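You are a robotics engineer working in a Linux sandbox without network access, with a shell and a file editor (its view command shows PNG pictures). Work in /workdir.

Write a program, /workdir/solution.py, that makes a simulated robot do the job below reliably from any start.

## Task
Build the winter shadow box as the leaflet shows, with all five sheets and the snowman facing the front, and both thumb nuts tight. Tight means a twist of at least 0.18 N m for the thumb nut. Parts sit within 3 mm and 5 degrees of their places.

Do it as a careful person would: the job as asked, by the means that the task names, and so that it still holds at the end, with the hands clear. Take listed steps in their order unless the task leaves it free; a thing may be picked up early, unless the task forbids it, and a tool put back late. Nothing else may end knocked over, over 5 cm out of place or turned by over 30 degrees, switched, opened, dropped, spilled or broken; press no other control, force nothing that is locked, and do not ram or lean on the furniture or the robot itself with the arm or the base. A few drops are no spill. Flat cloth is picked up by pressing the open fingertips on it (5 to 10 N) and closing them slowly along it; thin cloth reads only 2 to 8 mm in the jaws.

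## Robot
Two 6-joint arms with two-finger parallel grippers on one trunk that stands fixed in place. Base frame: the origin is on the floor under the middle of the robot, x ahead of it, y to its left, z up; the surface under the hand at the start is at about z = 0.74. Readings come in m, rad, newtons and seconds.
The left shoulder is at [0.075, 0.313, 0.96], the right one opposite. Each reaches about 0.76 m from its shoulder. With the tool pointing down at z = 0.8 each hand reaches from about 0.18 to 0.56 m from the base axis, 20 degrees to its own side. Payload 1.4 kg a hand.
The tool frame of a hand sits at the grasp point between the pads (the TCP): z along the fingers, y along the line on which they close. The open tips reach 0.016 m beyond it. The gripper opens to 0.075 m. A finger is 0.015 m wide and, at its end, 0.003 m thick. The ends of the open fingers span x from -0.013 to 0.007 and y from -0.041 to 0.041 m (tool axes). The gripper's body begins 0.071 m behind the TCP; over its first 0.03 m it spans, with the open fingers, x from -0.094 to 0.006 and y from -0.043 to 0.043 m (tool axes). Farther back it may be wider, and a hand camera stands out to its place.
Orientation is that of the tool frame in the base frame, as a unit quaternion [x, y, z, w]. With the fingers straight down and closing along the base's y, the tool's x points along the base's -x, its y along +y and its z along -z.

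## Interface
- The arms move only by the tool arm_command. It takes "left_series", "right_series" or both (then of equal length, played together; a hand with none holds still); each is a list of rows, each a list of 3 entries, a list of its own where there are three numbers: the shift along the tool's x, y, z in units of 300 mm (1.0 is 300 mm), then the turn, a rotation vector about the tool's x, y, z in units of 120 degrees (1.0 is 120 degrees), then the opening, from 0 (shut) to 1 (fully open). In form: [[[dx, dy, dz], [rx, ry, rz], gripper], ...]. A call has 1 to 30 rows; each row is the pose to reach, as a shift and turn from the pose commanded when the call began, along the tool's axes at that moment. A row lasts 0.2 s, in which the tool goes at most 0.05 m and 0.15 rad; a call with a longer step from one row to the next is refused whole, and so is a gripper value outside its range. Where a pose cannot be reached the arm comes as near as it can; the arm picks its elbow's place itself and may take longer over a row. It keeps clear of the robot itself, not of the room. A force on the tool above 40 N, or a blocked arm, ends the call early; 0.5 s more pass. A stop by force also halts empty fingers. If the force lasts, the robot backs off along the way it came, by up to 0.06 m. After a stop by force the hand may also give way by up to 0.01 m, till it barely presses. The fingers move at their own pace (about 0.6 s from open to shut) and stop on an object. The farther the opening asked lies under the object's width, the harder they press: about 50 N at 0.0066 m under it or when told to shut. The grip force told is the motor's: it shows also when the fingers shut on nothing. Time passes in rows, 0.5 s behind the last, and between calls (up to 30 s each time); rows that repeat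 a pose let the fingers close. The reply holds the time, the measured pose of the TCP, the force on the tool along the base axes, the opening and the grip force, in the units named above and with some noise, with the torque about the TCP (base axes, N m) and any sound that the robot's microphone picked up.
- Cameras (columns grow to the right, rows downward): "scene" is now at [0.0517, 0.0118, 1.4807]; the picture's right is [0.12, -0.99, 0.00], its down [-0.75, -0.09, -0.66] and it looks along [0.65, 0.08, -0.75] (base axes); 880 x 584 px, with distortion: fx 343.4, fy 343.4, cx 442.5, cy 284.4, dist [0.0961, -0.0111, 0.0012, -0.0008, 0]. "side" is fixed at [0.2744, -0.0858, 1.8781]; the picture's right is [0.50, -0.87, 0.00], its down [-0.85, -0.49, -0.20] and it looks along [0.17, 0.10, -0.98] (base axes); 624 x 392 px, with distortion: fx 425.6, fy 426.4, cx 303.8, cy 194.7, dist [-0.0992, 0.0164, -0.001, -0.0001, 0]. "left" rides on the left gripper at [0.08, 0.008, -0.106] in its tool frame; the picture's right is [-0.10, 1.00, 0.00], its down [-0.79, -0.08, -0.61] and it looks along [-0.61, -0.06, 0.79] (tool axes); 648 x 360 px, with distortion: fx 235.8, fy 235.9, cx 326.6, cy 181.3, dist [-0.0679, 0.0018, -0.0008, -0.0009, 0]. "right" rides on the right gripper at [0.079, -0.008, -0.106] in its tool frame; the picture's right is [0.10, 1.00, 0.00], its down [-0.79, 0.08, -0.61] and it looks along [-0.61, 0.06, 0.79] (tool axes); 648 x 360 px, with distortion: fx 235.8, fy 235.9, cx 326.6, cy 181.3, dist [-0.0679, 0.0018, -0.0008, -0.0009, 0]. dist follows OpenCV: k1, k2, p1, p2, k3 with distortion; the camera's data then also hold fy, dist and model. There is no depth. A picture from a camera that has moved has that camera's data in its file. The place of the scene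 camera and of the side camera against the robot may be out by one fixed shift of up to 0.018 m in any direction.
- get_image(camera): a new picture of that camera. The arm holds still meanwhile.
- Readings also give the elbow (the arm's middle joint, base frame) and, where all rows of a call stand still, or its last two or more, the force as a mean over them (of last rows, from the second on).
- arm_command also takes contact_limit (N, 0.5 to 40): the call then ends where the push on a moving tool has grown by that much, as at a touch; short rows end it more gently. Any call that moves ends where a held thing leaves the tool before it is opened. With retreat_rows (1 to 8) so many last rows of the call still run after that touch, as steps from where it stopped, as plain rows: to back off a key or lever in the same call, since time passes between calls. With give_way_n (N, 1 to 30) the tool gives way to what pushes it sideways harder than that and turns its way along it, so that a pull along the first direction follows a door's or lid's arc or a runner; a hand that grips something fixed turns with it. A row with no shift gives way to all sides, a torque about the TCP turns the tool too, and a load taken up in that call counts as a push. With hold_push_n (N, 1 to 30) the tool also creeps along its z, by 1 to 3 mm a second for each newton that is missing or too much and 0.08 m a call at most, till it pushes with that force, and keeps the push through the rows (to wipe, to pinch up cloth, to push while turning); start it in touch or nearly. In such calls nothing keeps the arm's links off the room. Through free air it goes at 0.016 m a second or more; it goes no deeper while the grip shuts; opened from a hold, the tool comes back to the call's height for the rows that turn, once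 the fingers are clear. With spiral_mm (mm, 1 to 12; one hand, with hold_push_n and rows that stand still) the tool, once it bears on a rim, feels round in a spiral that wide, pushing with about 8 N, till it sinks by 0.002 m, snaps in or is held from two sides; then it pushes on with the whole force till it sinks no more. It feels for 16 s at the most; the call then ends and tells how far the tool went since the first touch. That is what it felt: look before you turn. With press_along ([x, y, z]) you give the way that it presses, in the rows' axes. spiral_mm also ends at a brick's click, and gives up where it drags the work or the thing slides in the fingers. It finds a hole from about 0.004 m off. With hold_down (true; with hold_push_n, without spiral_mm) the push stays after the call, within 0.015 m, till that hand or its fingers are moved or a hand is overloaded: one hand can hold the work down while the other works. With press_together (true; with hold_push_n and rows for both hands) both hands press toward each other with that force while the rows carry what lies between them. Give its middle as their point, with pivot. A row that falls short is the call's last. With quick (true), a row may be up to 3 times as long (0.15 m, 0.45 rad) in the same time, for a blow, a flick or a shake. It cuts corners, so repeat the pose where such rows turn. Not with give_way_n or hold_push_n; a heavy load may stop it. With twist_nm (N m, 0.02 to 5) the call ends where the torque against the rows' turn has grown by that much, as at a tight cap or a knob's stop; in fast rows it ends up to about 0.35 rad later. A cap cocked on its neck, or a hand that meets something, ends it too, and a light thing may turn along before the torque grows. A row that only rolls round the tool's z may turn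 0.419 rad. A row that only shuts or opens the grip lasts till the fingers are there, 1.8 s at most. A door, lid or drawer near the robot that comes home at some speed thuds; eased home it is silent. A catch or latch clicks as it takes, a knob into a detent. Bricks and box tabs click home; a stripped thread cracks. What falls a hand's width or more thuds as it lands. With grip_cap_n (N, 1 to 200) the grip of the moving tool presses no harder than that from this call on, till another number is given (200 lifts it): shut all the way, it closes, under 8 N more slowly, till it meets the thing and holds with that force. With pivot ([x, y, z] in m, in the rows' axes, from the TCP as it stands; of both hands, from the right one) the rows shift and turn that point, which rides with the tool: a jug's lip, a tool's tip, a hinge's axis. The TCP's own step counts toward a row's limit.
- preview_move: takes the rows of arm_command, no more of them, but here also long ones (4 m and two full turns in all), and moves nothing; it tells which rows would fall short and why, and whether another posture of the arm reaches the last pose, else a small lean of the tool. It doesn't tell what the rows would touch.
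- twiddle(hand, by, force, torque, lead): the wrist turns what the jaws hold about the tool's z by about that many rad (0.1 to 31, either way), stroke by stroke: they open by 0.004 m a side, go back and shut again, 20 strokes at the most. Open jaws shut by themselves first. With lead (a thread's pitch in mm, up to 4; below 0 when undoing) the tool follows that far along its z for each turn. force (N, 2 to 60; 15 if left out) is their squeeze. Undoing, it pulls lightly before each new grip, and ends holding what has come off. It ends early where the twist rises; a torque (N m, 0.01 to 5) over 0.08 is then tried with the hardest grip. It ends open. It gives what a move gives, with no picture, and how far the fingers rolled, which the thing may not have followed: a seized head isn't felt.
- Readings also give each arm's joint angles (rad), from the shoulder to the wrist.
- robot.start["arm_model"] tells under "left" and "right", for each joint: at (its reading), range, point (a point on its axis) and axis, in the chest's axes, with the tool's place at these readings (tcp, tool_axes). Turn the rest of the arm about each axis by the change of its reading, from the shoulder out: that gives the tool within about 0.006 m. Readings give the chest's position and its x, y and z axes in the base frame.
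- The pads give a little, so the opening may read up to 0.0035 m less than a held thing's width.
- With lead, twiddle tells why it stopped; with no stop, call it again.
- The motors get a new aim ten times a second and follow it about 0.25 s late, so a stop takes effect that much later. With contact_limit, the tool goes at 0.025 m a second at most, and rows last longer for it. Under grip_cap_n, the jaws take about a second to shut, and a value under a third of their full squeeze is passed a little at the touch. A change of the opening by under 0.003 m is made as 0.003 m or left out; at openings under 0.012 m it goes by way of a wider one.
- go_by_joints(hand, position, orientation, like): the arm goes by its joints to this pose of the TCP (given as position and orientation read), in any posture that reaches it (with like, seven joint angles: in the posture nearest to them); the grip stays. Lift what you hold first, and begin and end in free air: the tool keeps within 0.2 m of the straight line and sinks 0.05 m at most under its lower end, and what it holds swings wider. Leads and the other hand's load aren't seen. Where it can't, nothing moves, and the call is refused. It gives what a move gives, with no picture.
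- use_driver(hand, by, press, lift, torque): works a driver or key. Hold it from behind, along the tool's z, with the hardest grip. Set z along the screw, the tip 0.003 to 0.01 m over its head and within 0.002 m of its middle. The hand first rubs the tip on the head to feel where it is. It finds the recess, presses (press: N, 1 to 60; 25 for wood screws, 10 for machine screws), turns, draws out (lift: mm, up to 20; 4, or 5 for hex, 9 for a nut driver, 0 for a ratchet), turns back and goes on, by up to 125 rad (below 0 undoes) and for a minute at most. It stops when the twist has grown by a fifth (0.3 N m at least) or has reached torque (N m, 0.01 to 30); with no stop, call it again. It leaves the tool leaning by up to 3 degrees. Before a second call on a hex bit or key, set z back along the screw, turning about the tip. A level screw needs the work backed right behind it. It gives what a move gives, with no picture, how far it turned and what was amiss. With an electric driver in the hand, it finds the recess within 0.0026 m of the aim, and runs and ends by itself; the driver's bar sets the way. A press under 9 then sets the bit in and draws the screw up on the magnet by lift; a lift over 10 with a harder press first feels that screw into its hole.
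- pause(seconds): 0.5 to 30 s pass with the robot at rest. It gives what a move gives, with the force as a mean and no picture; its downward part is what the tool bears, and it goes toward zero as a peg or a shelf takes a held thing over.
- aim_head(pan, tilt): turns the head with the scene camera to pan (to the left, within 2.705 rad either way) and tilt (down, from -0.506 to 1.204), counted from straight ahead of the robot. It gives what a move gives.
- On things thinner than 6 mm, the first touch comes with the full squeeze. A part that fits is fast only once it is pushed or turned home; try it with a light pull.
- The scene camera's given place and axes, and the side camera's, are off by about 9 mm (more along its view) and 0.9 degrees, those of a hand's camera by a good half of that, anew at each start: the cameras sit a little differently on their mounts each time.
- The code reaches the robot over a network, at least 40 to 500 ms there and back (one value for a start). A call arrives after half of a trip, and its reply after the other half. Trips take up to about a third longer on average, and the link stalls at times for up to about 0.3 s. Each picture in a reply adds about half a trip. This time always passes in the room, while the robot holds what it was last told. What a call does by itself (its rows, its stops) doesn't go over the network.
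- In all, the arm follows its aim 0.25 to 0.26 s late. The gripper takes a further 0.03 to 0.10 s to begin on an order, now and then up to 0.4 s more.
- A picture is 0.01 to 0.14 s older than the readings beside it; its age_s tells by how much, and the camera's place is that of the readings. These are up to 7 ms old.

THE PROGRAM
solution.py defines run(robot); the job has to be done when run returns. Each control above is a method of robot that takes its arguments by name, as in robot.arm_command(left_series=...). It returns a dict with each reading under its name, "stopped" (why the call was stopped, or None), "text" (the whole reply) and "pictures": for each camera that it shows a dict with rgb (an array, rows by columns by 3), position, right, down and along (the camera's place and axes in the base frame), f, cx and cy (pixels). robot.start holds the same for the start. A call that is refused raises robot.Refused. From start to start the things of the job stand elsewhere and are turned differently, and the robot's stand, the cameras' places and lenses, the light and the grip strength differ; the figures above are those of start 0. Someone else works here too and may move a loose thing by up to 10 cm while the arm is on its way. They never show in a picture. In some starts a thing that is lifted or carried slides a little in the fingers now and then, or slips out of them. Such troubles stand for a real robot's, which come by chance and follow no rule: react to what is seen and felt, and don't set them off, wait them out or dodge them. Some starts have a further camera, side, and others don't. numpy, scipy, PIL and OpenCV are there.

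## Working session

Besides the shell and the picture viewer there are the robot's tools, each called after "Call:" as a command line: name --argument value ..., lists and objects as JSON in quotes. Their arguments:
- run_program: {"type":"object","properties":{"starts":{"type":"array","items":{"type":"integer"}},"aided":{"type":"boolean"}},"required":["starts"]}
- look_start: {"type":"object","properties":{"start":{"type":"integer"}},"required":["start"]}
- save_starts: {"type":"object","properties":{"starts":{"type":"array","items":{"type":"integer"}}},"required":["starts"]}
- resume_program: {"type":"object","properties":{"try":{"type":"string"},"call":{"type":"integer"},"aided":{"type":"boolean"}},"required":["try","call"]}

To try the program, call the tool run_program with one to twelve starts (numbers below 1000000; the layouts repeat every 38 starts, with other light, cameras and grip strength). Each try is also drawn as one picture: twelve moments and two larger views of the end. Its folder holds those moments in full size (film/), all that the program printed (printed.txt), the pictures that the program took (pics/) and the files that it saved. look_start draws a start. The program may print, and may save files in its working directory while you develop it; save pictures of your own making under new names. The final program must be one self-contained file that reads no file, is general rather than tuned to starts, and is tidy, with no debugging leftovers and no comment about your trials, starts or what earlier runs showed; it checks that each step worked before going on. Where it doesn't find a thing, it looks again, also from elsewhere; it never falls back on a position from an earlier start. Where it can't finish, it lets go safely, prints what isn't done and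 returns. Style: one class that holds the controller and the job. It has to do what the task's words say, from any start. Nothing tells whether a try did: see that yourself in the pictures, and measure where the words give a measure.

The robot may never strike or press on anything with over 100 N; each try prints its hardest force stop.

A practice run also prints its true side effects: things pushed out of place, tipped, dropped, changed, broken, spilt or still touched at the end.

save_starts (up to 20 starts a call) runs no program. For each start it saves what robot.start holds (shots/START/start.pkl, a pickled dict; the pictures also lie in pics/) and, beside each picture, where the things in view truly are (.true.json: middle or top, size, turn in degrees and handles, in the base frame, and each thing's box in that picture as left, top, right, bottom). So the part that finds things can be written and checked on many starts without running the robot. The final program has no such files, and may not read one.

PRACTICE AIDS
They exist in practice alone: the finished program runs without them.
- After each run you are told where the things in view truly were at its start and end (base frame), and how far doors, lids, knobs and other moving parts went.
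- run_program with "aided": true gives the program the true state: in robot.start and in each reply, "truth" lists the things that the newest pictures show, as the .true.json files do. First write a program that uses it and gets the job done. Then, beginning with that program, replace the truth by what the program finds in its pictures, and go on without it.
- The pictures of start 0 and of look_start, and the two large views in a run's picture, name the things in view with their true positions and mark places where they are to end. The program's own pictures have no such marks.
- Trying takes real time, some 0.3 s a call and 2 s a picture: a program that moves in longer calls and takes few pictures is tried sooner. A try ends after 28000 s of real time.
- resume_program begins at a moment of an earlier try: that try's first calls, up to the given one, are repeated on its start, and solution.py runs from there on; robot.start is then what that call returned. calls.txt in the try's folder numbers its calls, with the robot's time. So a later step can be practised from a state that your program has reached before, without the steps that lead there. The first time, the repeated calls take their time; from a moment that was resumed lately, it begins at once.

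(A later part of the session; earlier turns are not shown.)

```bash
cd /workdir && python3 - <<'E'
from ed import sub
sub('b_model.py','''BOARD_TOP, FLOOR_TOP, RING_TOP, WALL_TOP, ROOF_TOP, STUD_TOP = np.array([9, 21, 27.7, 123, 131, 141.5]) * MM
''','''BOARD_TOP, FLOOR_TOP, RING_TOP, WALL_TOP, ROOF_TOP, STUD_TOP = np.array([9, 21, 27.7, 123, 131, 141.5]) * MM
THREAD_TOP, THREAD_PITCH = 136.5 * MM, 1 * MM
''')
sub('b_model.py','3.1 * MM, 10)','3.7 * MM, 10)')
sub('b_model.py','''def box_outline(eye, roofed):
    studs = [moved(pose((x, y, 0)), STUD.outline(eye - [x, y, 0])[::2]) for x, y in STUDS]
    return np.vstack([FRAME_OUTLINE, *studs, *[moved(SEATS["roof"][0], ROOF.outline(eye))] * (2 * roofed)])
''','''def box_outline(eye, roof):
    """The outline of the frame with its studs, and of the roof if that has a pose."""
    studs = [moved(pose((x, y, 0)), STUD.outline(eye - [x, y, 0])[::2]) for x, y in STUDS]
    return np.vstack([FRAME_OUTLINE, *studs, *([] if roof is None else [moved(roof, ROOF.outline(eye))] * 2)])
''')
sub('c_vision.py','span=0.0, roofed=False','span=0.0, roof=None'); sub('c_vision.py','view.pose[:3, 3]), roofed)','view.pose[:3, 3]), roof)')
sub('f_look.py','span, "roof" in self.done)','span, self.things["roof"].pose if "roof" in self.done else None)')
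sub('e_control.py','''            sent = inverse(hand, arm.sent)
            there = np.where(way != 0, arm.q + change + way * (np.where(way > 0, *arm.lag) + bias), sent)
            back = np.where(way != 0, arm.q + way * (np.minimum(change * way, 0) - np.where(way < 0, *arm.lag) - 0.014), sent)
''','''            there = arm.q + way * (change * way + np.where(way > 0, *arm.lag) + bias)
            back = arm.q + way * (np.minimum(change * way, 0) - np.where(way < 0, *arm.lag) - 0.014)
''')
sub('e_control.py','''class ShadowBoxBuilder:''','''class Dropped(Trouble):
    """The named thing has slipped out of the fingers."""


class ShadowBoxBuilder:''')
sub('e_control.py','''        if reply["stopped"] or "short" in reply["text"]:
''','''        complete = not reply["stopped"] and "short" not in reply["text"]
        if not complete:
''')
sub('e_control.py','''                self.regain(hand)
            return False
        return True
''','''                self.regain(hand)
        for hand in SIDE:
            name = self.held(hand)
            if name and self.opening(hand) < 0.0015:
                self.put(name, self.where(name))
                raise Dropped(name)
        return complete
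''')
sub('g_find.py','[0, BOARD_TOP, FLOOR_TOP, WALL_TOP, ROOF_TOP]) - T[2, 3], key=abs)','[0, BOARD_TOP, FLOOR_TOP, WALL_TOP, ROOF_TOP, THREAD_TOP]) - T[2, 3], key=abs)')
sub('g_find.py','''        view = self.look_at(hand, point, yaw, elevation, 0.17, (name,))
''','''        view = self.look_at(hand, point, yaw, elevation, reach, (name,))
''')
sub('g_find.py','yaw=None, elevation=55 * DEG):\n        """Looks at a thing','yaw=None, elevation=55 * DEG, reach=0.17):\n        """Looks at a thing')
sub('i_handle.py','''{0: 0.0, 10: 0.3, 20: 0.6, 30: 1.0}''','''{0: 0.0, 15: 0.1, 28: 0.2, 40: 0.4}''')
sub('i_handle.py','''        waist = apply(at, (0, along, part.waist))
        return [(cost + extra, pose(waist, aim(yaw, pitch * DEG)) @ pose(-PINCH), width)
                for yaw, width, cost in ways for pitch, extra in pitches.items()]
''','''        waist = apply(at, (0, along, part.waist))
        return [(cost + extra, pose(waist + [0, 0, 0.003 * (part is NUT and pitch > 0)], aim(yaw, pitch * DEG))
                 @ pose(-PINCH), width) for yaw, width, cost in ways for pitch, extra in pitches.items()]
''')
sub('i_handle.py','''        self.put(name, self.tool(hand) @ grip, hand)
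''','''        plan.origin, self.arms[hand].plan = self.things[name].pose, plan
        self.put(name, self.tool(hand) @ grip, hand)
''')
sub('i_handle.py','''        view = self.snap(hand)
        self.refit_held(name, view, *([self.overview()] if name in SLOTS else []))
        self.sight_box(view)
''','''        view = self.snap(hand)
        self.sight_box(view)
        view.pose = self.tool(hand) @ self.eye(hand)
        self.refit_held(name, view, *self.second_views(name, plan))
''')
sub('i_handle.py','''    def hover(self, name, plan, height):
''','''    def second_views(self, name, plan):
        """Further views of a held thing: the head's of a sheet, and the other hand's of a nut over its stud."""
        views = []
        if name in SLOTS:
            views = [self.overview()]
        elif name in NUTS and plan.final:
            views = [self.look_at(OTHER[plan.hand], self.where(name)[:3, 3], SIDE[plan.hand] * 70 * DEG, 20 * DEG,
                                  0.17, (name,))]
            views[0].anchored = self.sight_box(views[0])
            views[0].covered[:] = 0
        return [view for view in views if view.anchored]

    def hover(self, name, plan, height):
''')
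s=open('src/j_job.py').read()
a,b=s.index('    def haul('),s.index('    def draw_board_near')
s=s[:a]+'''    def haul(self, starts, goals, press):
        """Slides the board with both hands, which go level from their starts to their goals and press down a little."""
        ways = {hand: apply(goals[hand], PINCH) - apply(starts[hand], PINCH) for hand in SIDE}
        steps = math.ceil(max(map(np.linalg.norm, ways.values())) / 0.012)
        force = {hand: 3.5 * unit(way) - [0, 0, press] for hand, way in ways.items()}
        for k in itertools.chain(range(1, steps + 1), [steps] * 8):
            poses = {hand: [pose(way * share / steps) @ starts[hand] for share in (k - 0.5, k)] for hand, way in ways.items()}
            self.drive({hand: [self.solve(hand, T) for T in poses[hand]] for hand in SIDE},
                       {hand: [force[hand]] * 2 for hand in SIDE})
            misses = {hand: apply(poses[hand][1], PINCH) - apply(self.tool(hand), PINCH) for hand in SIDE}
            print("DBG haul", k, [(m*1000).round(1).tolist() for m in misses.values()], [f.round(1).tolist() for f in force.values()]) if k % 4 == 0 or k == steps else 0
            for hand, miss in misses.items():
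                force[hand] = np.clip(force[hand] + miss * [200, 100, 0], -16, 16)
            if k == steps and all(misses[hand] @ unit(ways[hand]) < 0.002 for hand in SIDE):
                break
        self.drive({hand: [self.joints(hand)] * 2 for hand in SIDE})

    def find_board_again(self, expected):
        """After the board has been slid to about a known pose, withdraws the hands and has them look where it is."""
        self.state[48:] = *expected[:2, 3], heading(expected)
        self.loosen_box(0.005, 0.02)
        for hand in SIDE:
            self.straight(hand, self.within_reach(hand, shifted(self.tool(hand), dx=-0.01, dz=0.11)))
            self.park(hand)
        for hand, s in SIDE.items():
            for yaw in (20, 60):
                self.sight_box(self.look_at(hand, apply(self.box, (0, 0, 0.06)), -s * yaw * DEG, 60 * DEG, 0.27), True)
            self.park(hand)

'''+s[b:]
a,b=s.index('        self.haul(before, shift)'),s.index('        self.find("roof", *FIGURES, *NUTS)')
s=s[:a]+'''        self.haul(before, {hand: shifted(T, dx=shift) for hand, T in before.items()}, 2.0)
        slid = np.mean([apply(self.tool(hand), PINCH) - apply(before[hand], PINCH) for hand in SIDE], 0)
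        for hand in SIDE:
            self.grip(hand, 0.042)
        self.find_board_again(shifted(self.box, *slid[:2]))
'''+s[b:]
a=s.index('    def fit_figure')
s=s[:a]+'''    def edge_pushes(self, box):
        """The tool poses in which the shut fingertips bear on the board's front edge."""
        return {hand: box @ pose((BOARD_LOW[0] - 0.003, s * 0.19, 0.0045), ry(-20 * DEG) @ aim(-s * 90 * DEG))
                @ pose((0, 0, -0.016)) for hand, s in SIDE.items()}

    def push_board_back(self):
        """Pushes the board, by its front edge, to where it was found."""
        for _ in range(3):
            if self.home_of_box[0, 3] - self.box[0, 3] < 0.004:
                return
            starts = {hand: shifted(T, dx=-0.006) for hand, T in self.edge_pushes(self.box).items()}
            for hand, T in starts.items():
                self.grip(hand, 0.0, 20)
                self.travel(hand, shifted(T, dx=-0.004, dz=0.03))
                self.straight(hand, T, 0.006)
            self.haul(starts, self.edge_pushes(self.home_of_box), 0.5)
            for hand in SIDE:
                self.straight(hand, shifted(self.tool(hand), dx=-0.008))
            self.find_board_again(self.home_of_box)
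            print("DBG pushed", untwist(inv(self.home_of_box) @ self.box)*1000)

    def sits(self, name, lift=0.0):
        """Whether a part's noted pose is that of its seat, or so much above it."""
        T, seat = self.things[name].pose, SEATS[name][0]
        turn = wrap(heading(T) - heading(seat)) if name == "snowman" else 0.0
        print("DBG sits", name, (T[:3, 3] - seat[:3, 3])*1000, round(turn/DEG,1), self.dbg_error(name))
        return np.linalg.norm(T[:3, 3] - seat[:3, 3] - [0, 0, lift]) < 0.0028 and abs(turn) < 3 * DEG and not lies(T)

    def figure_sits(self, name):
        self.face_known = self.face_known and name != "snowman"
        for yaw in (0, 25, -25):
            if self.inspect(name, yaw * DEG, 40 * DEG) and (name != "snowman" or self.face_known):
                return self.sits(name)
        return False

    def fit_figure(self, name):
        self.examine(name)
        plan = self.bring(name, SEATS[name], 0.03)
        self.insert(name, plan, 0.011, 2.0, 0.0035)
        self.let_go(plan.hand, plan.release)
        return self.figure_sits(name)

    def fit_sheet(self, name):
        plan = self.bring(name, SEATS[name], 0.118)
        self.straight(plan.hand, self.within_reach(plan.hand, shifted(self.tool(plan.hand), dz=0.1)))
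        self.insert(name, plan, 0.107, 1.5, 0.006)
        if all(self.lower(name, plan, 0.0, force, 0.008) > 0.004 for force in (3.0, 7.0, 12.0)):
            raise Trouble(f"the {name} sheet sticks in its slot")
        self.let_go(plan.hand, 0.012)
        self.put(name, self.box @ SEATS[name][0])
        view = self.snap(plan.hand)
        self.sight_box(view)
        seated = self.refit(name, view) and self.sits(name)
        if seated:
            self.put(name, self.box @ SEATS[name][0])
        return seated

    def roof_sits(self):
        """Measures how the roof lies on the frame, which the sightings of the box rely on from then on."""
        self.done = [name for name in self.done if name != "roof"]
        return any(self.inspect("roof", yaw * DEG, 45 * DEG, 0.26) for yaw in (0, 25, -25)) and self.sits("roof")

    def fit_roof(self, name):
        plan = self.bring(name, SEATS[name], 0.04)
        self.insert(name, plan, 0.023, 3.0, 0.004)
        self.let_go(plan.hand, plan.release)
        return self.roof_sits()

    def fit_nut(self, name):
        """Sets a nut over its stud, where it sinks as far as the thread, and screws it down."""
        perch = THREAD_TOP - ROOF_TOP
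        if not self.sits(name, perch):
            self.examine(name)
            plan = self.bring(name, SEATS[name], 0.028)
            self.insert(name, plan, 0.013, 1.0, perch + 0.002)
            self.let_go(plan.hand, plan.release)
            self.put(name, self.box @ shifted(SEATS[name][0], dz=perch))
            if not (self.inspect(name) and self.sits(name, perch)):
                return False
        self.screw_down(name)
        if self.roof_sits():
            self.done.append("roof")
        return self.inspect(name) and self.sits(name)

    def over_stud(self, name, height, yaw):
        """The upright tool pose that grips a nut which is at some height on its stud."""
        return pose(apply(self.box @ SEATS[name][0], (0, 0, height + 0.0105)), aim(yaw)) @ pose(-PINCH)

    def stroke_range(self, name, hand):
        """The yaws from which and to which a hand can turn a nut clockwise in one go."""
        reached = [min(self.reserve(hand, self.over_stud(name, height, yaw)) for height in (0, 0.008)) > 0.02
                   for yaw in STROKE_YAWS]
        runs = [[yaw for yaw, _ in run] for good, run in itertools.groupby(zip(STROKE_YAWS, reached), lambda pair: pair[1])
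                if good]
        run = max(runs, key=len, default=[0.0])
        spare = max(0.0, run[-1] - run[0] - 3.7) / 2
        return run[-1] - spare, run[0] + spare

    def roll(self, hand, name, height, start, end, push=0.0, **options):
        """Turns a hand about a stud. Tells whether it came to the end."""
        yaws = np.linspace(start, end, 1 + math.ceil(abs(end - start) / 0.135))
        path = [self.solve(hand, self.over_stud(name, height, yaw)) for yaw in (*yaws[1:], end)]
        return self.drive({hand: path}, {hand: [np.array([0, 0, -push])] * len(path)}, **options)

    def yaw(self, hand, near_to):
        return near_to + wrap(heading(self.tool(hand), 1) - math.pi / 2 - near_to)

    def screw_down(self, name):
        """Turns a nut down its thread, stroke by stroke, and tightens it."""
        hand = max(SIDE, key=lambda hand: np.subtract(*self.stroke_range(name, hand))
                   + SIDE[hand] * (self.box @ SEATS[name][0])[1, 3])
        (start, end), height = self.stroke_range(name, hand), THREAD_TOP - ROOF_TOP
        print("DBG strokes", hand, round(start/DEG), round(end/DEG))
        if start - end < 1.0:
            raise Trouble(f"no hand can turn the {name}")
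        self.park(OTHER[hand])
        self.grip(hand, 0.044)
        self.travel(hand, self.within_reach(hand, self.over_stud(name, height + 0.025, start)))
        self.sight_box(self.snap(hand))
        self.straight(hand, self.over_stud(name, height, start), 0.006)
        tight = False
        for _ in range(math.ceil(60 / (start - end))):
            if not 0.02 < self.grip(hand, 0.0) < 0.028:
                break
            free = self.roll(hand, name, height, start, end, 1.5, twist_nm=0.25)
            print("DBG stroke", free, self.reading[hand + "_ft_torque"], self.reading[hand + "_ft_force"], round(self.opening(hand),4), untwist(inv(self.over_stud(name, height, end)) @ self.tool(hand))[:3]*1000)
            if not free or self.reading[hand + "_ft_torque"][2] > 0.2:
                tight = self.tighten(hand, name, height, end)
            yaw = self.yaw(hand, (start + end) / 2)
            height = max(0.0, height - THREAD_PITCH * (start - yaw) / (2 * math.pi))
            self.straight(hand, self.tool(hand))
            self.grip(hand, 0.04)
            if tight:
                break
            self.roll(hand, name, height, yaw, start)
        self.grip(hand, 0.044)
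        self.put(name, self.box @ shifted(SEATS[name][0], dz=0.0 if tight else THREAD_TOP - ROOF_TOP))
        self.straight(hand, self.within_reach(hand, shifted(self.tool(hand), dz=0.03)), 0.006)
        if not tight:
            raise Trouble(f"the {name} does not come tight")

    def tighten(self, hand, name, height, end):
        """Turns a gripped nut on in small steps, as far as the stroke's end. Tells whether it is tight.

        The torque that is read includes the wrist's friction; the pads slip at about 0.55 N m.
        """
        yaw, torques = self.yaw(hand, end + 1.8), [0.0]
        while len(torques) < 16 and yaw > end - 0.03 and min(torques[-2:]) < 0.4:
            yaw -= 3 * DEG
            self.roll(hand, name, height, yaw + 3 * DEG, yaw, 1.5)
            torques.append(self.reading[hand + "_ft_torque"][2])
        print("DBG torques", torques)
        return sorted(torques + [0.0])[-2] > (0.33 if len(torques) == 16 else 0.399)

    def complete(self, name):
        """Puts a part in its place, and again if it slips from the hand or is seen not to sit right."""
        fit = {SNOWMAN_KIND: None}
        for _ in range(4):
            try:
                if (self.fit_figure if name in FIGURES else self.fit_sheet if name in SLOTS
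                        else self.fit_nut if name in NUTS else self.fit_roof)(name):
                    self.done.append(name)
                    return
            except Dropped:
                self.find(name)
        raise Trouble(f"the {name} does not stay in its place")

    def put_back(self, hand):
        """Returns what a hand holds to where it was taken from."""
        name, plan = self.held(hand), self.arms[hand].plan
        plan.goal, plan.rise, plan.final = plan.origin, 0.03, False
        self.hover(name, plan, 0.018)
        self.lower(name, plan, 0.0, 1.5)
        self.let_go(hand, plan.opening)

    def attempt(self, step, *arguments):
        """Runs a step. Tells whether it came to its end, and says why if not."""
        try:
            step(*arguments)
            return True
        except (Trouble, self.robot.Refused) as trouble:
            print(f"{step.__name__.replace('_', ' ')} failed: {trouble}")
            traceback.print_exc(file=__import__("sys").stdout)  # DBG
            return False

    def build(self):
        self.prepare()
        self.mark("prepared")  # DBG
        self.clear_the_way()
        self.mark("cleared")  # DBG
        self.draw_board_near()
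        self.mark("pulled")  # DBG
        for name in SEATS:
            self.complete(name)
            self.mark(name)  # DBG

    def check_figures(self):
        for name in FIGURES:
            if name in self.done and not self.figure_sits(name):
                self.done.remove(name)
                self.complete(name)

    def work(self):
        self.attempt(self.build)
        for hand in filter(self.held, SIDE):
            self.attempt(self.put_back, hand)
        if self.home_of_box is not None:
            self.attempt(self.push_board_back)
            self.attempt(self.check_figures)
        for hand in SIDE:
            self.attempt(self.park, hand)
        missing = [name for name in SEATS if name not in self.done]
        print("Not done: " + ", ".join(missing) if missing else "The shadow box is built and both nuts are tight.")
'''
s=s.replace('        fit = {SNOWMAN_KIND: None}\n','')
open('src/j_job.py','w').write(s)
sub('e_control.py','WORK_X = 0.385\n','WORK_X = 0.385\nSTROKE_YAWS = np.arange(-180, 181, 4) * DEG\n')
sub('e_control.py','        self.back = math.inf\n','        self.back = math.inf\n        self.home_of_box = None\n')
sub('e_control.py','strain=np.zeros(6), lag=LAG.copy(),','strain=np.zeros(6), lag=LAG.copy(), plan=None,')
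open('src/z_run.py','w').write('''

def run(robot):
    ShadowBoxBuilder(robot).work()
''')
open('b1.py','w').write('def body(b):\n    b.work()\n')
open('b2.py','w').write('''def body(b):
    b.done=list(SEATS)[:7]
    print(b.roof_sits()); b.done.append('roof')
    def build():
        for n in NUTS: b.complete(n); b.mark(n)
    b.build=build; b.pack=lambda:{k:v for k,v in vars(b).items() if k not in('robot','build','pack')}
    b.work()
''')
s=open('t23.py').read()
a,b=s.index("        steps=["),s.index("    except Trouble")
s=s[:a]+'''        for n in SEATS:
            p=b.bring(n,SEATS[n],.03 if n in FIGURES else .118 if n in SLOTS else .028 if n in NUTS else .04); b.put(n,b.box@p.goal)
            if n in NUTS: out.append('(%s)'%','.join('%d'%(np.subtract(*b.stroke_range(n,h))/DEG) for h in SIDE))
        for B in (b.box,box_of(i)):
            for h,T in b.edge_pushes(B).items():
                r=min(b.reserve(h,shifted(T,dx=-.01,dz=dz)) for dz in (0,.03,.11)); c=b.clearance(h,b.solve(h,shifted(T,dx=-.01)),0,BODY)
                if r<.05 or c<.01: out.append(f' push {h} {r:.2f} {c:.3f}')
'''+s[b:]
open('t23.py','w').write(s)
E
(python3 t23.py "range(0,38,2)" > /tmp/a.txt 2>&1 & python3 t23.py "range(1,38,2)" > /tmp/b.txt 2>&1; wait); cat /tmp/a.txt /tmp/b.txt | sort -n | cut -c1-260
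```

```text
0: sno:r0.3a | sno:r0.5 fir:r0.3 nig:l0.4 vil:l0.6 fir:l0.6 sno:l0.6 fro:l0.6 roo:r0.2 fir:r1.3(211,0) sec:r0.7(36,211) 16s
1: sno:r1.4a | sno:r0.4 fir:r0.3 nig:l0.4 vil:l0.6 fir:l0.6 sno:l0.6 fro:l0.6 roo:r0.2 fir:r1.3(211,0) sec:l0.7(36,211) 18s
2: | sno:l0.6 fir:r0.3 nig:l0.4 vil:l0.6 fir:l0.6 sno:l0.6 fro:l0.6 roo:r0.2 fir:r1.3(211,12) sec:r0.7(0,211) 15s
3: sno:r0.8a fir:r0.4a | sno:r0.5 fir:r0.4 nig:r0.4 vil:l0.8 fir:r0.5 sno:l0.5 fro:l0.5 roo:r0.2 fir:r1.3(211,60) sec:r0.7(0,211) push right 0.12 0.002 18s
4: sno:r0.3a fir:r0.3a | sno:r0.5 fir:r0.4 nig:l0.4 vil:l0.6 fir:l0.6 sno:l0.6 fro:l0.6 roo:r0.2 fir:r1.3(211,0) sec:l0.7(36,211) 20s
5: fir:r0.6a | sno:r1.6 fir:r0.4 nig:l0.4 vil:l0.6 fir:l0.6 sno:l0.6 fro:l0.6 roo:r0.2 fir:r1.3(211,12) sec:r0.7(0,211) 14s
6: | sno:r0.2a sno:r0.5 fir:l0.4 nig:l0.4 vil:l0.6 fir:l0.6 sno:l0.6 fro:l0.6 roo:r0.2 fir:r1.3(211,12) sec:r0.7(0,211) 17s
7: | sno:r1.6a sno:r0.5 fir:r1.7a fir:l0.4 nig:l0.8 vil:l0.9 fir:l1.1 sno:l0.8 fro:l0.9 roo:l0.3 fir:l0.7(211,0) sec:l0.7(211,15) push left -0.00 -0.006 15s
8: fir:r0.3a | sno:r0.7 fir:r0.4 nig:l0.4 vil:l0.6 fir:l0.6 sno:l0.6 fro:l0.6 roo:r0.3 fir:l1.0(211,0) sec:l0.7(36,211) 31s
9: fir:r0.1L fir:r1.4a | sno:r0.9a sno:r0.4 fir:r0.4 nig:r0.4 vil:l0.8 fir:r0.5 sno:l0.5 fro:l0.5 roo:r0.1 fir:r1.3(211,60) sec:r0.7(0,211) push right 0.12 0.002 18s
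10: fir:r0.4L fir:l2.0a | sno:l0.7 fir:l0.4 nig:l0.4 vil:l0.6 fir:l0.7 sno:l0.6 fro:l0.6 roo:r0.3 fir:l0.7(211,0) sec:l0.7(108,68) push left 0.06 -0.002 15s
11: | sno:r0.5 fir:r0.4 nig:l0.4 vil:l0.6 fir:l0.6 sno:l0.6 fro:l0.6 roo:r0.2 fir:r1.3(211,12) sec:r0.7(0,211) 13s
12: sno:r0.7a !!no plan fir 3s
13: fir:r0.4a | sno:r0.7a sno:r0.5 fir:r0.4 nig:r0.4 vil:l0.8 fir:r0.5 sno:l0.5 fro:l0.5 roo:r0.1 fir:r1.3(211,60) sec:r0.7(0,211) push right 0.12 0.002 16s
14: sno:r0.1a | sno:r0.5 fir:l0.4 nig:r0.4 vil:l0.8 fir:r0.5 sno:l0.5 fro:l0.5 roo:r0.1 fir:r0.7(211,60) sec:r0.7(0,211) push right 0.12 0.002 11s
15: sno:r2.3a fir:r0.4a | sno:r0.2a sno:r0.5 fir:r0.4 nig:r0.4 vil:l0.8 fir:r0.5 sno:l0.5 fro:l0.5 roo:r0.1 fir:r1.3(211,60) sec:r0.7(0,211) push right 0.12 0.002 18s
16: sno:r2.5a | sno:r0.8 fir:r0.4 nig:l0.4 vil:l0.6 fir:l0.6 sno:l0.6 fro:l0.6 roo:r0.2 !!no plan first nut 92s
17: sno:r1.4L sno:r1.9a | sno:r2.4 fir:l0.4 nig:r0.4 vil:l0.8 fir:r0.5 sno:l0.5 fro:l0.5 roo:r0.1 fir:r1.3(211,60) sec:r0.7(0,211) push right 0.12 0.002 12s
18: sno:r2.1a | sno:r1.2 fir:r0.4 nig:l0.4 vil:l0.6 fir:l0.6 sno:l0.6 fro:l0.6 roo:r0.2 fir:r1.3(211,0) sec:r0.7(36,211) 19s
19: sno:r1.2a | sno:r0.5 fir:r0.4 nig:l0.4 vil:l0.6 fir:l0.6 sno:l0.6 fro:l0.6 roo:r0.2 fir:r1.3(211,0) sec:l0.7(36,211) 19s
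20: sno:r1.5L sno:r2.1a fir:r0.2a | sno:l1.5 fir:r0.4 nig:l0.4 vil:l0.6 fir:l0.6 sno:l0.6 fro:l0.6 roo:r0.2 fir:r0.7(211,12) sec:r0.7(0,211) 15s
21: sno:r1.0a fir:r0.3a | sno:r0.6 fir:r0.4 nig:r0.4 vil:l0.8 fir:r0.5 sno:l0.5 fro:l0.5 roo:r0.1 fir:r1.3(211,60) sec:r0.7(0,211) push right 0.12 0.002 15s
22: fir:r1.7a | sno:l2.0 fir:r0.4 nig:l0.4 vil:l0.6 fir:l0.6 sno:l0.6 fro:l0.6 roo:r0.2 fir:r1.3(211,12) sec:r0.7(0,211) 15s
23: fir:r1.8a | sno:r0.5 fir:r0.5 nig:r0.4 vil:l0.8 fir:r0.5 sno:l0.5 fro:l0.5 roo:r0.1 fir:r0.7(211,60) sec:r0.7(0,211) push right 0.12 0.002 12s
24: sno:r1.0a fir:r2.0a | sno:r0.5 fir:r0.4 nig:l0.4 vil:l0.6 fir:l0.6 sno:l0.6 fro:l0.6 roo:r0.2 fir:r0.8(211,12) sec:r0.7(0,211) 14s
25: sno:r1.6L sno:r1.9a fir:r0.2L fir:r2.5a | sno:r0.2a sno:r0.5 fir:r0.4 nig:l0.4 vil:l0.6 fir:l0.6 sno:l0.6 fro:l0.6 roo:r0.2 !!no plan first nut 115s
26: sno:r0.1a fir:l0.8a | sno:r0.5 fir:l0.4 nig:l0.8 vil:l0.9 fir:l1.1 sno:l0.8 fro:l0.9 roo:l0.3 fir:l0.7(211,0) sec:r0.7(211,15) push left -0.00 -0.006 40s
27: fir:r0.2a | sno:r1.2 fir:r0.3 nig:l0.4 vil:l0.6 fir:l0.7 sno:l0.6 fro:l0.6 roo:r0.2 fir:l0.9(211,0) sec:r0.7(108,68) push left 0.06 -0.002 14s
28: | sno:r1.2 fir:r0.4 nig:l0.4 vil:l0.6 fir:l0.6 sno:l0.6 fro:l0.6 roo:r0.2 fir:r1.3(211,0) sec:l0.7(36,211) 15s
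29: sno:r2.2a | sno:r0.5 fir:r0.4 nig:l0.4 vil:l0.6 fir:l0.6 sno:l0.6 fro:l0.6 roo:r0.2 fir:r0.8(211,12) sec:r0.7(0,211) 17s
30: sno:r1.5L sno:r1.9a | sno:r0.2a sno:r0.5 fir:r0.3 nig:l0.4 vil:l0.6 fir:l0.7 sno:l0.6 fro:l0.6 roo:r0.3 !!no plan first nut 120s
31: sno:r0.3a fir:r2.2a | sno:r0.5 fir:r0.4 nig:l0.4 vil:l0.6 fir:l0.6 sno:l0.6 fro:l0.6 roo:r0.2 fir:r1.3(211,12) sec:r0.7(0,211) 15s
32: fir:r0.2L fir:r1.8a | sno:r0.5 fir:l0.4 nig:l0.8 vil:l0.9 fir:l1.1 sno:l0.8 fro:l0.9 roo:l0.3 fir:l0.7(211,0) sec:r0.7(211,15) push left -0.00 -0.006 16s
33: sno:r1.4a | sno:r0.5 fir:r0.3 nig:l0.4 vil:l0.6 fir:l0.7 sno:l0.6 fro:l0.6 roo:r0.3 fir:l0.9(211,0) sec:l0.7(108,68) push left 0.06 -0.002 22s
34: sno:r2.1a | sno:r0.2a sno:r0.5 fir:r0.4L fir:r1.4a fir:r0.4 nig:l0.4 vil:l0.6 fir:l0.6 sno:l0.6 fro:l0.6 roo:r0.2 fir:r1.3(211,12) sec:r0.7(0,211) 36s
35: sno:r0.1a | sno:r0.5 fir:r0.4 nig:l0.4 vil:l0.6 fir:l0.6 sno:l0.6 fro:l0.6 roo:r0.1 fir:r1.3(211,12) sec:r0.7(0,211) 17s
36: fir:r0.1a | sno:r0.8 fir:r0.4 nig:r0.4 vil:l0.8 fir:r0.5 sno:l0.5 fro:l0.5 roo:r0.1 fir:r1.3(211,60) sec:r0.7(0,211) push right 0.12 0.002 14s
37: sno:r3.1a | sno:r0.7a sno:r0.4 fir:r0.4 nig:l0.4 vil:l0.6 fir:l0.6 sno:l0.6 fro:l0.6 roo:r0.2 !!no plan first nut 112s
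```

```bash
cd /workdir && sed -i 's/s \* 0.19, 0.0045/s * 0.13, 0.0045/' src/j_job.py && cat > t40.py <<'E'
from t23 import *
for i in (16,25,30,37):
    b=world(i); b.state[48]=WORK_X
    for n in list(SEATS)[:8]: b.put(n,b.box@SEATS[n][0])
    print(i,b.box[:2,3],[(b.things[n].pose[:3,3]*1000).round() for n in NUTS],(pose()@b.things['roof'].pose)[:3,3])
    for n in NUTS:
        at=b.where(n); obs=b.obstacles(n); ok={}
        for cost,T,w in b.grasps(n,at):
            for h in SIDE:
                c,_=b.rate(h,[T,b.backed(T,.025),b.backed(T,.05),shifted(T,dz=.03)],w,obs)
                if c<9: ok.setdefault((h[0],round(math.atan2(-T[2,0],-T[2,2])/DEG) ),[]).append(round(wrap(heading(T,1)-math.pi/2)/DEG))
        print(n,{k:len(v) for k,v in ok.items()})
b=world(12); print(b.box[:2,3],{n:(b.things[n].pose[:3,3]*1000).round() for n in FIGURES+NUTS+('roof',)},b.where('fir')[:3,2])
E
python3 t40.py
```

```text
16 [ 0.4 -0. ] [array([ -23., -120.,    9.]), array([ -76., -200.,    9.])] [0.  0.  0.1]
first nut {}
second nut {('r', 0): 9, ('r', 15): 15, ('l', 28): 4, ('r', 28): 10, ('l', 40): 3, ('r', 40): 6}
25 [0.4 0. ] [array([ -41., -119.,    9.]), array([ -76., -200.,    9.])] [0.  0.  0.1]
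first nut {}
second nut {('l', 0): 2, ('l', 15): 9, ('r', 0): 12, ('r', 15): 15, ('l', 28): 4, ('l', 40): 3, ('r', 28): 9, ('r', 40): 7}
30 [0.4 0.1] [array([ -41., -116.,    9.]), array([ -58., -242.,    9.])] [0.  0.  0.1]
first nut {}
second nut {('l', 0): 3, ('l', 15): 11, ('l', 28): 8, ('l', 40): 5, ('r', 0): 12, ('r', 15): 15, ('r', 28): 14, ('r', 40): 9}
37 [ 0.4 -0. ] [array([ -30., -121.,    9.]), array([ -66., -228.,    9.])] [0.  0.  0.1]
first nut {}
second nut {('r', 0): 7, ('r', 15): 15, ('l', 28): 4, ('r', 28): 10, ('l', 40): 3, ('r', 40): 7}
[ 0.5 -0. ] {'snowman': array([-130., -160.,   -0.]), 'fir': array([-136., -312.,   18.]), 'first nut': array([ -41., -140.,    9.]), 'second nut': array([ -76., -200.,    9.]), 'roof': array([  72., -228.,    9.])} [-1.   0.1 -0.2]
```

```bash
cd /workdir && python3 - <<'E'
from ed import sub
sub('i_handle.py','28: 0.2, 40: 0.4}','28: 0.2, 40: 0.4, 52: 0.9}')
sub('i_handle.py','if pitch > 50 * DEG or','if pitch > 55 * DEG or')
s=open('t40.py').read()
s+='''
n='snowman'; p=b.plan_aside(n); print(p.goal[:3,3]*1000); b.put(n,b.box@pose((*p.goal[:2,3],BOARD_TOP)))
n='fir'; at=b.where(n); obs=b.obstacles(n); ok={}
for cost,T,w in b.grasps(n,at):
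    for h in SIDE:
        c,_=b.rate(h,[T,b.backed(T,.025),b.backed(T,.05),shifted(T,dz=.03)],w,obs)
        if h=='right': print(dbg_angles(T),round(c,1),round(b.reserve(h,T),2),round(b.room_at(h,[T],w+.011,obs),4),end=' | ')
print([(round(c,2),(inv(b.box)@T)[:2,3]*1000) for c,T in b.free_spots(n)])
'''
open('t40.py','w').write(s)
E
python3 t40.py
```

```text
16 [ 0.4 -0. ] [array([ -23., -120.,    9.]), array([ -76., -200.,    9.])] [0.  0.  0.1]
first nut {}
second nut {('r', 0): 9, ('r', 15): 15, ('l', 28): 4, ('r', 28): 10, ('l', 40): 3, ('r', 40): 6}
25 [0.4 0. ] [array([ -41., -119.,    9.]), array([ -76., -200.,    9.])] [0.  0.  0.1]
first nut {}
second nut {('l', 0): 2, ('l', 15): 9, ('r', 0): 12, ('r', 15): 15, ('l', 28): 4, ('l', 40): 3, ('r', 28): 9, ('r', 40): 7}
30 [0.4 0.1] [array([ -41., -116.,    9.]), array([ -58., -242.,    9.])] [0.  0.  0.1]
first nut {}
second nut {('l', 0): 3, ('l', 15): 11, ('l', 28): 8, ('l', 40): 5, ('r', 0): 12, ('r', 15): 15, ('r', 28): 14, ('r', 40): 9}
37 [ 0.4 -0. ] [array([ -30., -121.,    9.]), array([ -66., -228.,    9.])] [0.  0.  0.1]
first nut {}
second nut {('r', 0): 7, ('r', 15): 15, ('l', 28): 4, ('r', 28): 10, ('l', 40): 3, ('r', 40): 7}
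[ 0.5 -0. ] {'snowman': array([-130., -160.,   -0.]), 'fir': array([-136., -312.,   18.]), 'first nut': array([ -41., -140.,    9.]), 'second nut': array([ -76., -200.,    9.]), 'roof': array([  72., -228.,    9.])} [-1.   0.1 -0.2]
[ -55. -300.    9.]
yaw 173 pitch 44 inf -1.08 -1.0 | yaw 173 pitch 36 inf -1.07 -1.0 | yaw 173 pitch 24 inf -1.06 -1.0 | yaw 173 pitch 12 inf -1.05 -1.0 | yaw 173 pitch 0 inf -1.04 -1.0 | yaw 173 pitch -15 inf -1.03 -1.0 | yaw 173 pitch -30 inf -1.03 -1.0 | yaw 153 pitch 44 inf -0.88 -1.0 | yaw 153 pitch 36 inf -0.84 -1.0 | yaw 153 pitch 24 inf -0.77 -1.0 | yaw 153 pitch 12 inf -0.71 -1.0 | yaw 153 pitch 0 inf -0.64 -1.0 | yaw 153 pitch -15 inf -0.56 -1.0 | yaw 153 pitch -30 inf -0.51 -1.0 | yaw -167 pitch 44 inf -0.95 -1.0 | yaw -167 pitch 36 inf -0.92 -1.0 | yaw -167 pitch 24 inf -0.87 -1.0 | yaw -167 pitch 12 inf -0.82 -1.0 | yaw -167 pitch 0 inf -0.77 -1.0 | yaw -167 pitch -15 inf -0.72 -1.0 | yaw -167 pitch -30 inf -0.68 -1.0 | yaw -7 pitch 44 inf 0.18 0.0044 | yaw -7 pitch 36 0.2 0.31 0.0045 | yaw -7 pitch 24 0.1 0.53 0.005 | yaw -7 pitch 12 0.0 0.76 0.006 | yaw -7 pitch 0 0.2 0.96 0.0038 | yaw -7 pitch -15 inf 0.59 -0.0094 | yaw -7 pitch -30 inf 0.23 -0.0094 | yaw -27 pitch 44 0.2 0.24 0.0044 | yaw -27 pitch 36 0.2 0.36 0.0045 | yaw -27 pitch 24 0.1 0.55 0.005 | yaw -27 pitch 12 0.0 0.76 0.006 | yaw -27 pitch 0 0.4 0.96 0.0023 | yaw -27 pitch -15 inf 0.62 -0.0077 | yaw -27 pitch -30 inf 0.28 -0.0096 | yaw 13 pitch 44 0.2 0.21 0.0044 | yaw 13 pitch 36 0.2 0.33 0.0045 | yaw 13 pitch 24 0.1 0.54 0.005 | yaw 13 pitch 12 0.0 0.76 0.006 | yaw 13 pitch 0 0.0 0.96 0.0051 | yaw 13 pitch -15 inf 0.61 -0.01 | yaw 13 pitch -30 inf 0.26 -0.0096 | [(1.02, array([-55., 128.])), (1.08, array([-88., 128.])), (1.09, array([-20., 128.])), (1.12, array([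 15., 128.]))]
```

```bash
cd /workdir && python3 - <<'E'
from ed import sub
sub('i_handle.py','40: 0.4, 52: 0.9}','40: 0.4, 47: 0.9}')
sub('i_handle.py','if pitch > 55 * DEG or','if pitch > 50 * DEG or')
sub('i_handle.py','''        places = [(x, y) for x in (-88, -55, -20, 15) for y in (128, *range(-135, -340, -33))] + [(-96, 0)]
''','''        places = [(x, y) for x in range(-96, 30, 15) for y in (131, *range(-340, -130, 15))] + [(-98, 0)]
''')
sub('i_handle.py','''        return sorted(spots, key=lambda spot: spot[0])
''','''        spaced = []
        for cost, T in sorted(spots, key=lambda spot: spot[0]):
            if all(np.linalg.norm(T - other) > 0.03 for _, other in spaced):
                spaced.append((cost, T))
        return spaced
''')
s=open('t40.py').read().split("b=world(12)")[0].replace("{k:len(v) for k,v in ok.items()}","{k:v for k,v in ok.items()}").replace('for n in NUTS:\n','for n in NUTS[:1]:\n')
s+='''
import glob
for i in range(38):
    b=world(i); p=b.things[NUTS[0]].pose[:3,3]*1000;q=b.things[NUTS[1]].pose[:3,3]*1000
    print(i,p[:2].round(),q[:2].round(),end=' | ')
'''
open('t40.py','w').write(s)
E
python3 t40.py; python3 t23.py "[12,16,30]"
```

```text
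16 [ 0.4 -0. ] [array([ -23., -120.,    9.]), array([ -76., -200.,    9.])] [0.  0.  0.1]
first nut {('r', 47): [75, 90]}
25 [0.4 0. ] [array([ -41., -119.,    9.]), array([ -76., -200.,    9.])] [0.  0.  0.1]
first nut {('r', 47): [45, 60, 75, 90]}
30 [0.4 0.1] [array([ -41., -116.,    9.]), array([ -58., -242.,    9.])] [0.  0.  0.1]
first nut {('r', 47): [45, 60, 90]}
37 [ 0.4 -0. ] [array([ -30., -121.,    9.]), array([ -66., -228.,    9.])] [0.  0.  0.1]
first nut {('r', 47): [60, 75, 90]}
0 [ -46. -127.] [ -90. -185.] | 1 [ -41. -140.] [ -76. -200.] | 2 [ -41. -140.] [ -76. -200.] | 3 [ -41. -140.] [ -76. -200.] | 4 [ -41. -140.] [ -76. -200.] | 5 [ -41. -140.] [ -87. -212.] | 6 [ -41. -140.] [ -92. -176.] | 7 [ -50. -155.] [ -93. -231.] | 8 [ -57. -126.] [ -76. -200.] | 9 [ -41. -140.] [ -77. -221.] | 10 [ -33. -171.] [ -72. -230.] | 11 [ -41. -140.] [ -91. -216.] | 12 [ -41. -140.] [ -76. -200.] | 13 [ -41. -140.] [ -83. -177.] | 14 [ -30. -152.] [ -84. -212.] | 15 [ -41. -140.] [ -56. -207.] | 16 [ -23. -120.] [ -76. -200.] | 17 [ -41. -140.] [ -76. -200.] | 18 [ -41. -140.] [ -60. -185.] | 19 [ -41. -140.] [ -76. -200.] | 20 [ -26. -185.] [ -61. -244.] | 21 [ -41. -140.] [ -89. -170.] | 22 [ -41. -140.] [ -76. -200.] | 23 [ -46. -206.] [ -74. -252.] | 24 [ -30. -151.] [ -76. -200.] | 25 [ -41. -119.] [ -76. -200.] | 26 [ -52. -172.] [ -95. -243.] | 27 [ -41. -140.] [ -63. -238.] | 28 [ -41. -140.] [ -92. -159.] | 29 [ -47. -155.] [ -76. -200.] | 30 [ -41. -116.] [ -58. -242.] | 31 [ -41. -140.] [ -93. -175.] | 32 [ -28. -181.] [ -76. -200.] | 33 [ -41. -140.] [ -78. -217.] | 34 [ -41. -140.] [ -93. -178.] | 35 [ -41. -140.] [ -89. -249.] | 36 [ -41. -140.] [ -82. -248.] | 37 [ -30. -121.] [ -66. -228.] | 12: sno:r0.7a fir:r0.1L fir:r1.8a | sno:r0.5 fir:r0.4 nig:l0.4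 vil:l0.6 fir:l0.6 sno:l0.6 fro:l0.6 roo:r0.2 fir:r1.3(211,12) sec:r0.7(0,211) 16s
16: sno:r2.2a | sno:r0.5 fir:r0.4 nig:l0.4 vil:l0.6 fir:l0.6 sno:l0.6 fro:l0.6 roo:r0.2 fir:r1.8(211,12) sec:r0.7(0,211) 13s
30: sno:r1.5L sno:r1.9a | sno:r0.2a sno:r0.5 fir:r0.3 nig:l0.4 vil:l0.6 fir:l0.7 sno:l0.6 fro:l0.6 roo:r0.3 fir:r1.8(211,0) sec:r0.7(108,68) 23s
```

```bash
cd /workdir && python3 mk.py b2.py 018_start0 305 && python3 -m pyflakes solution.py 2>/dev/null | head
```

```text
(no output)
```

Call:
resume_program --try "018_start0" --call 305 --aided true

```text
start 0: the program ran to its end; ended at 964 s after 188 calls; force stops 0; side effects: none; picture: runs/028_start0/film.png
truly, at the start (base frame, m): night sky sheet middle [0.532, 0.273, 0.799], turned -90.0 degrees; village sheet middle [0.667, 0.273, 0.799], turned -90.0 degrees; fir wood sheet middle [0.487, 0.273, 0.799], turned -90.0 degrees; snowdrift sheet middle [0.622, 0.273, 0.799], turned -90.0 degrees; front arch sheet middle [0.577, 0.273, 0.799], turned -90.0 degrees; shadow box roof middle [0.635, -0.19, 0.764], turned -90.0 degrees; wooden snowman figure middle [0.534, -0.317, 0.778], turned -35.0 degrees; wooden fir figure middle [0.481, -0.225, 0.779], turned 16.0 degrees; thumb nut middle [0.517, -0.089, 0.755], turned -142.0 degrees; thumb nut middle [0.473, -0.147, 0.755], turned -92.0 degrees
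truly, at the end (base frame, m): fir wood sheet middle [0.406, 0.039, 0.811], turned -90.0 degrees; snowdrift sheet middle [0.386, 0.039, 0.811], turned -91.0 degrees; front arch sheet middle [0.366, 0.039, 0.811], turned -90.0 degrees; shadow box roof middle [0.405, 0.039, 0.877], turned -90.0 degrees; wooden snowman figure middle [0.332, 0.079, 0.79], turned -90.0 degrees; wooden fir figure middle [0.332, -0.005, 0.791], turned 88.0 degrees; thumb nut middle [0.343, -0.086, 0.755], turned -142.0 degrees; thumb nut middle [0.407, 0.118, 0.877], turned -82.0 degrees; shadow box board middle [0.401, 0.04, 0.751], turned -90.0 degrees; shadow box frame middle [0.386, 0.039, 0.815], turned -90.0 degrees
^
  File "solution.py", line 893, in drive
    done = self.play_out(commands, **options)
  File "solution.py", line 885, in play_out
    return all(self.send({hand: poses[k:k + 30] for hand, poses in series.items()}, **options)
               for k in range(0, count, 30))
  File "solution.py", line 885, in <genexpr>
    return all(self.send({hand: poses[k:k + 30] for hand, poses in series.items()}, **options)
               ~~~~~~~~~^^^^^^^^^^^^^^^^^^^^^^^^^^^^^^^^^^^^^^^^^^^^^^^^^^^^^^^^^^^^^^^^^^^^^^
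  File "solution.py", line 2007, in send
    r = super().send(series, **o)
  File "solution.py", line 839, in send
    self.regain(hand)
    ~~~~~~~~~~~^^^^^^
  File "solution.py", line 850, in regain
    self.note(self.robot.go_by_joints(hand=hand, position=list(here[:3, 3]), like=self.reading[hand + "_joint angles"],
              ~~~~~~~~~~~~~~~~~~~~~~~^^^^^^^^^^^^^^^^^^^^^^^^^^^^^^^^^^^^^^^^^^^^^^^^^^^^^^^^^^^^^^^^^^^^^^^^^^^^^^^^^^
                                      orientation=list(Rotation.from_matrix(here[:3, :3]).as_quat())))
                                      ^^^^^^^^^^^^^^^^^^^^^^^^^^^^^^^^^^^^^^^^^^^^^^^^^^^^^^^^^^^^^^^
  File "solution.py", line 1996, in call
    r = getattr(s.r, k)(**kw)
           ~~~~~~~~~~~~^^
Refused: it found no way there; nothing moved
DBG stop None ["left hand out of reach, approached as far as the arm can: row 1 (row 1: the arm would meet the robot's body; short by 0.009 m and 0.052 rad)"]
DBG stop None ['left hand out of reach, approached as far as the arm can: row 1 (row 1: the arm would meet the other arm; short by 0.006 m and 0.017 rad)']
DBG stop None ['left hand out of reach, approached as far as the arm can: row 1 (row 1: the arm would meet the other arm; short by 0.006 m and 0.017 rad)']
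park failed: the left hand finds no free way to [0.2 0.4 1. ]
Traceback (most recent call last):
  File "solution.py", line 1950, in attempt
    step(*arguments)
    ~~~~^^^^^^^^^^^^
  File "solution.py", line 1385, in park
    self.travel(hand, self.home(hand))
    ~~~~~~~~~~~^^^^^^^^^^^^^^^^^^^^^^^
  File "solution.py", line 1378, in travel
    raise Trouble(f"the {hand} hand finds no free way to {goal[:3, 3].round(3)}")
<run_path>.Trouble: the left hand finds no free way to [0.2 0.4 1. ]
Not done: first nut, second nut

=== end call 493 clock 964.1 cpu 19
```

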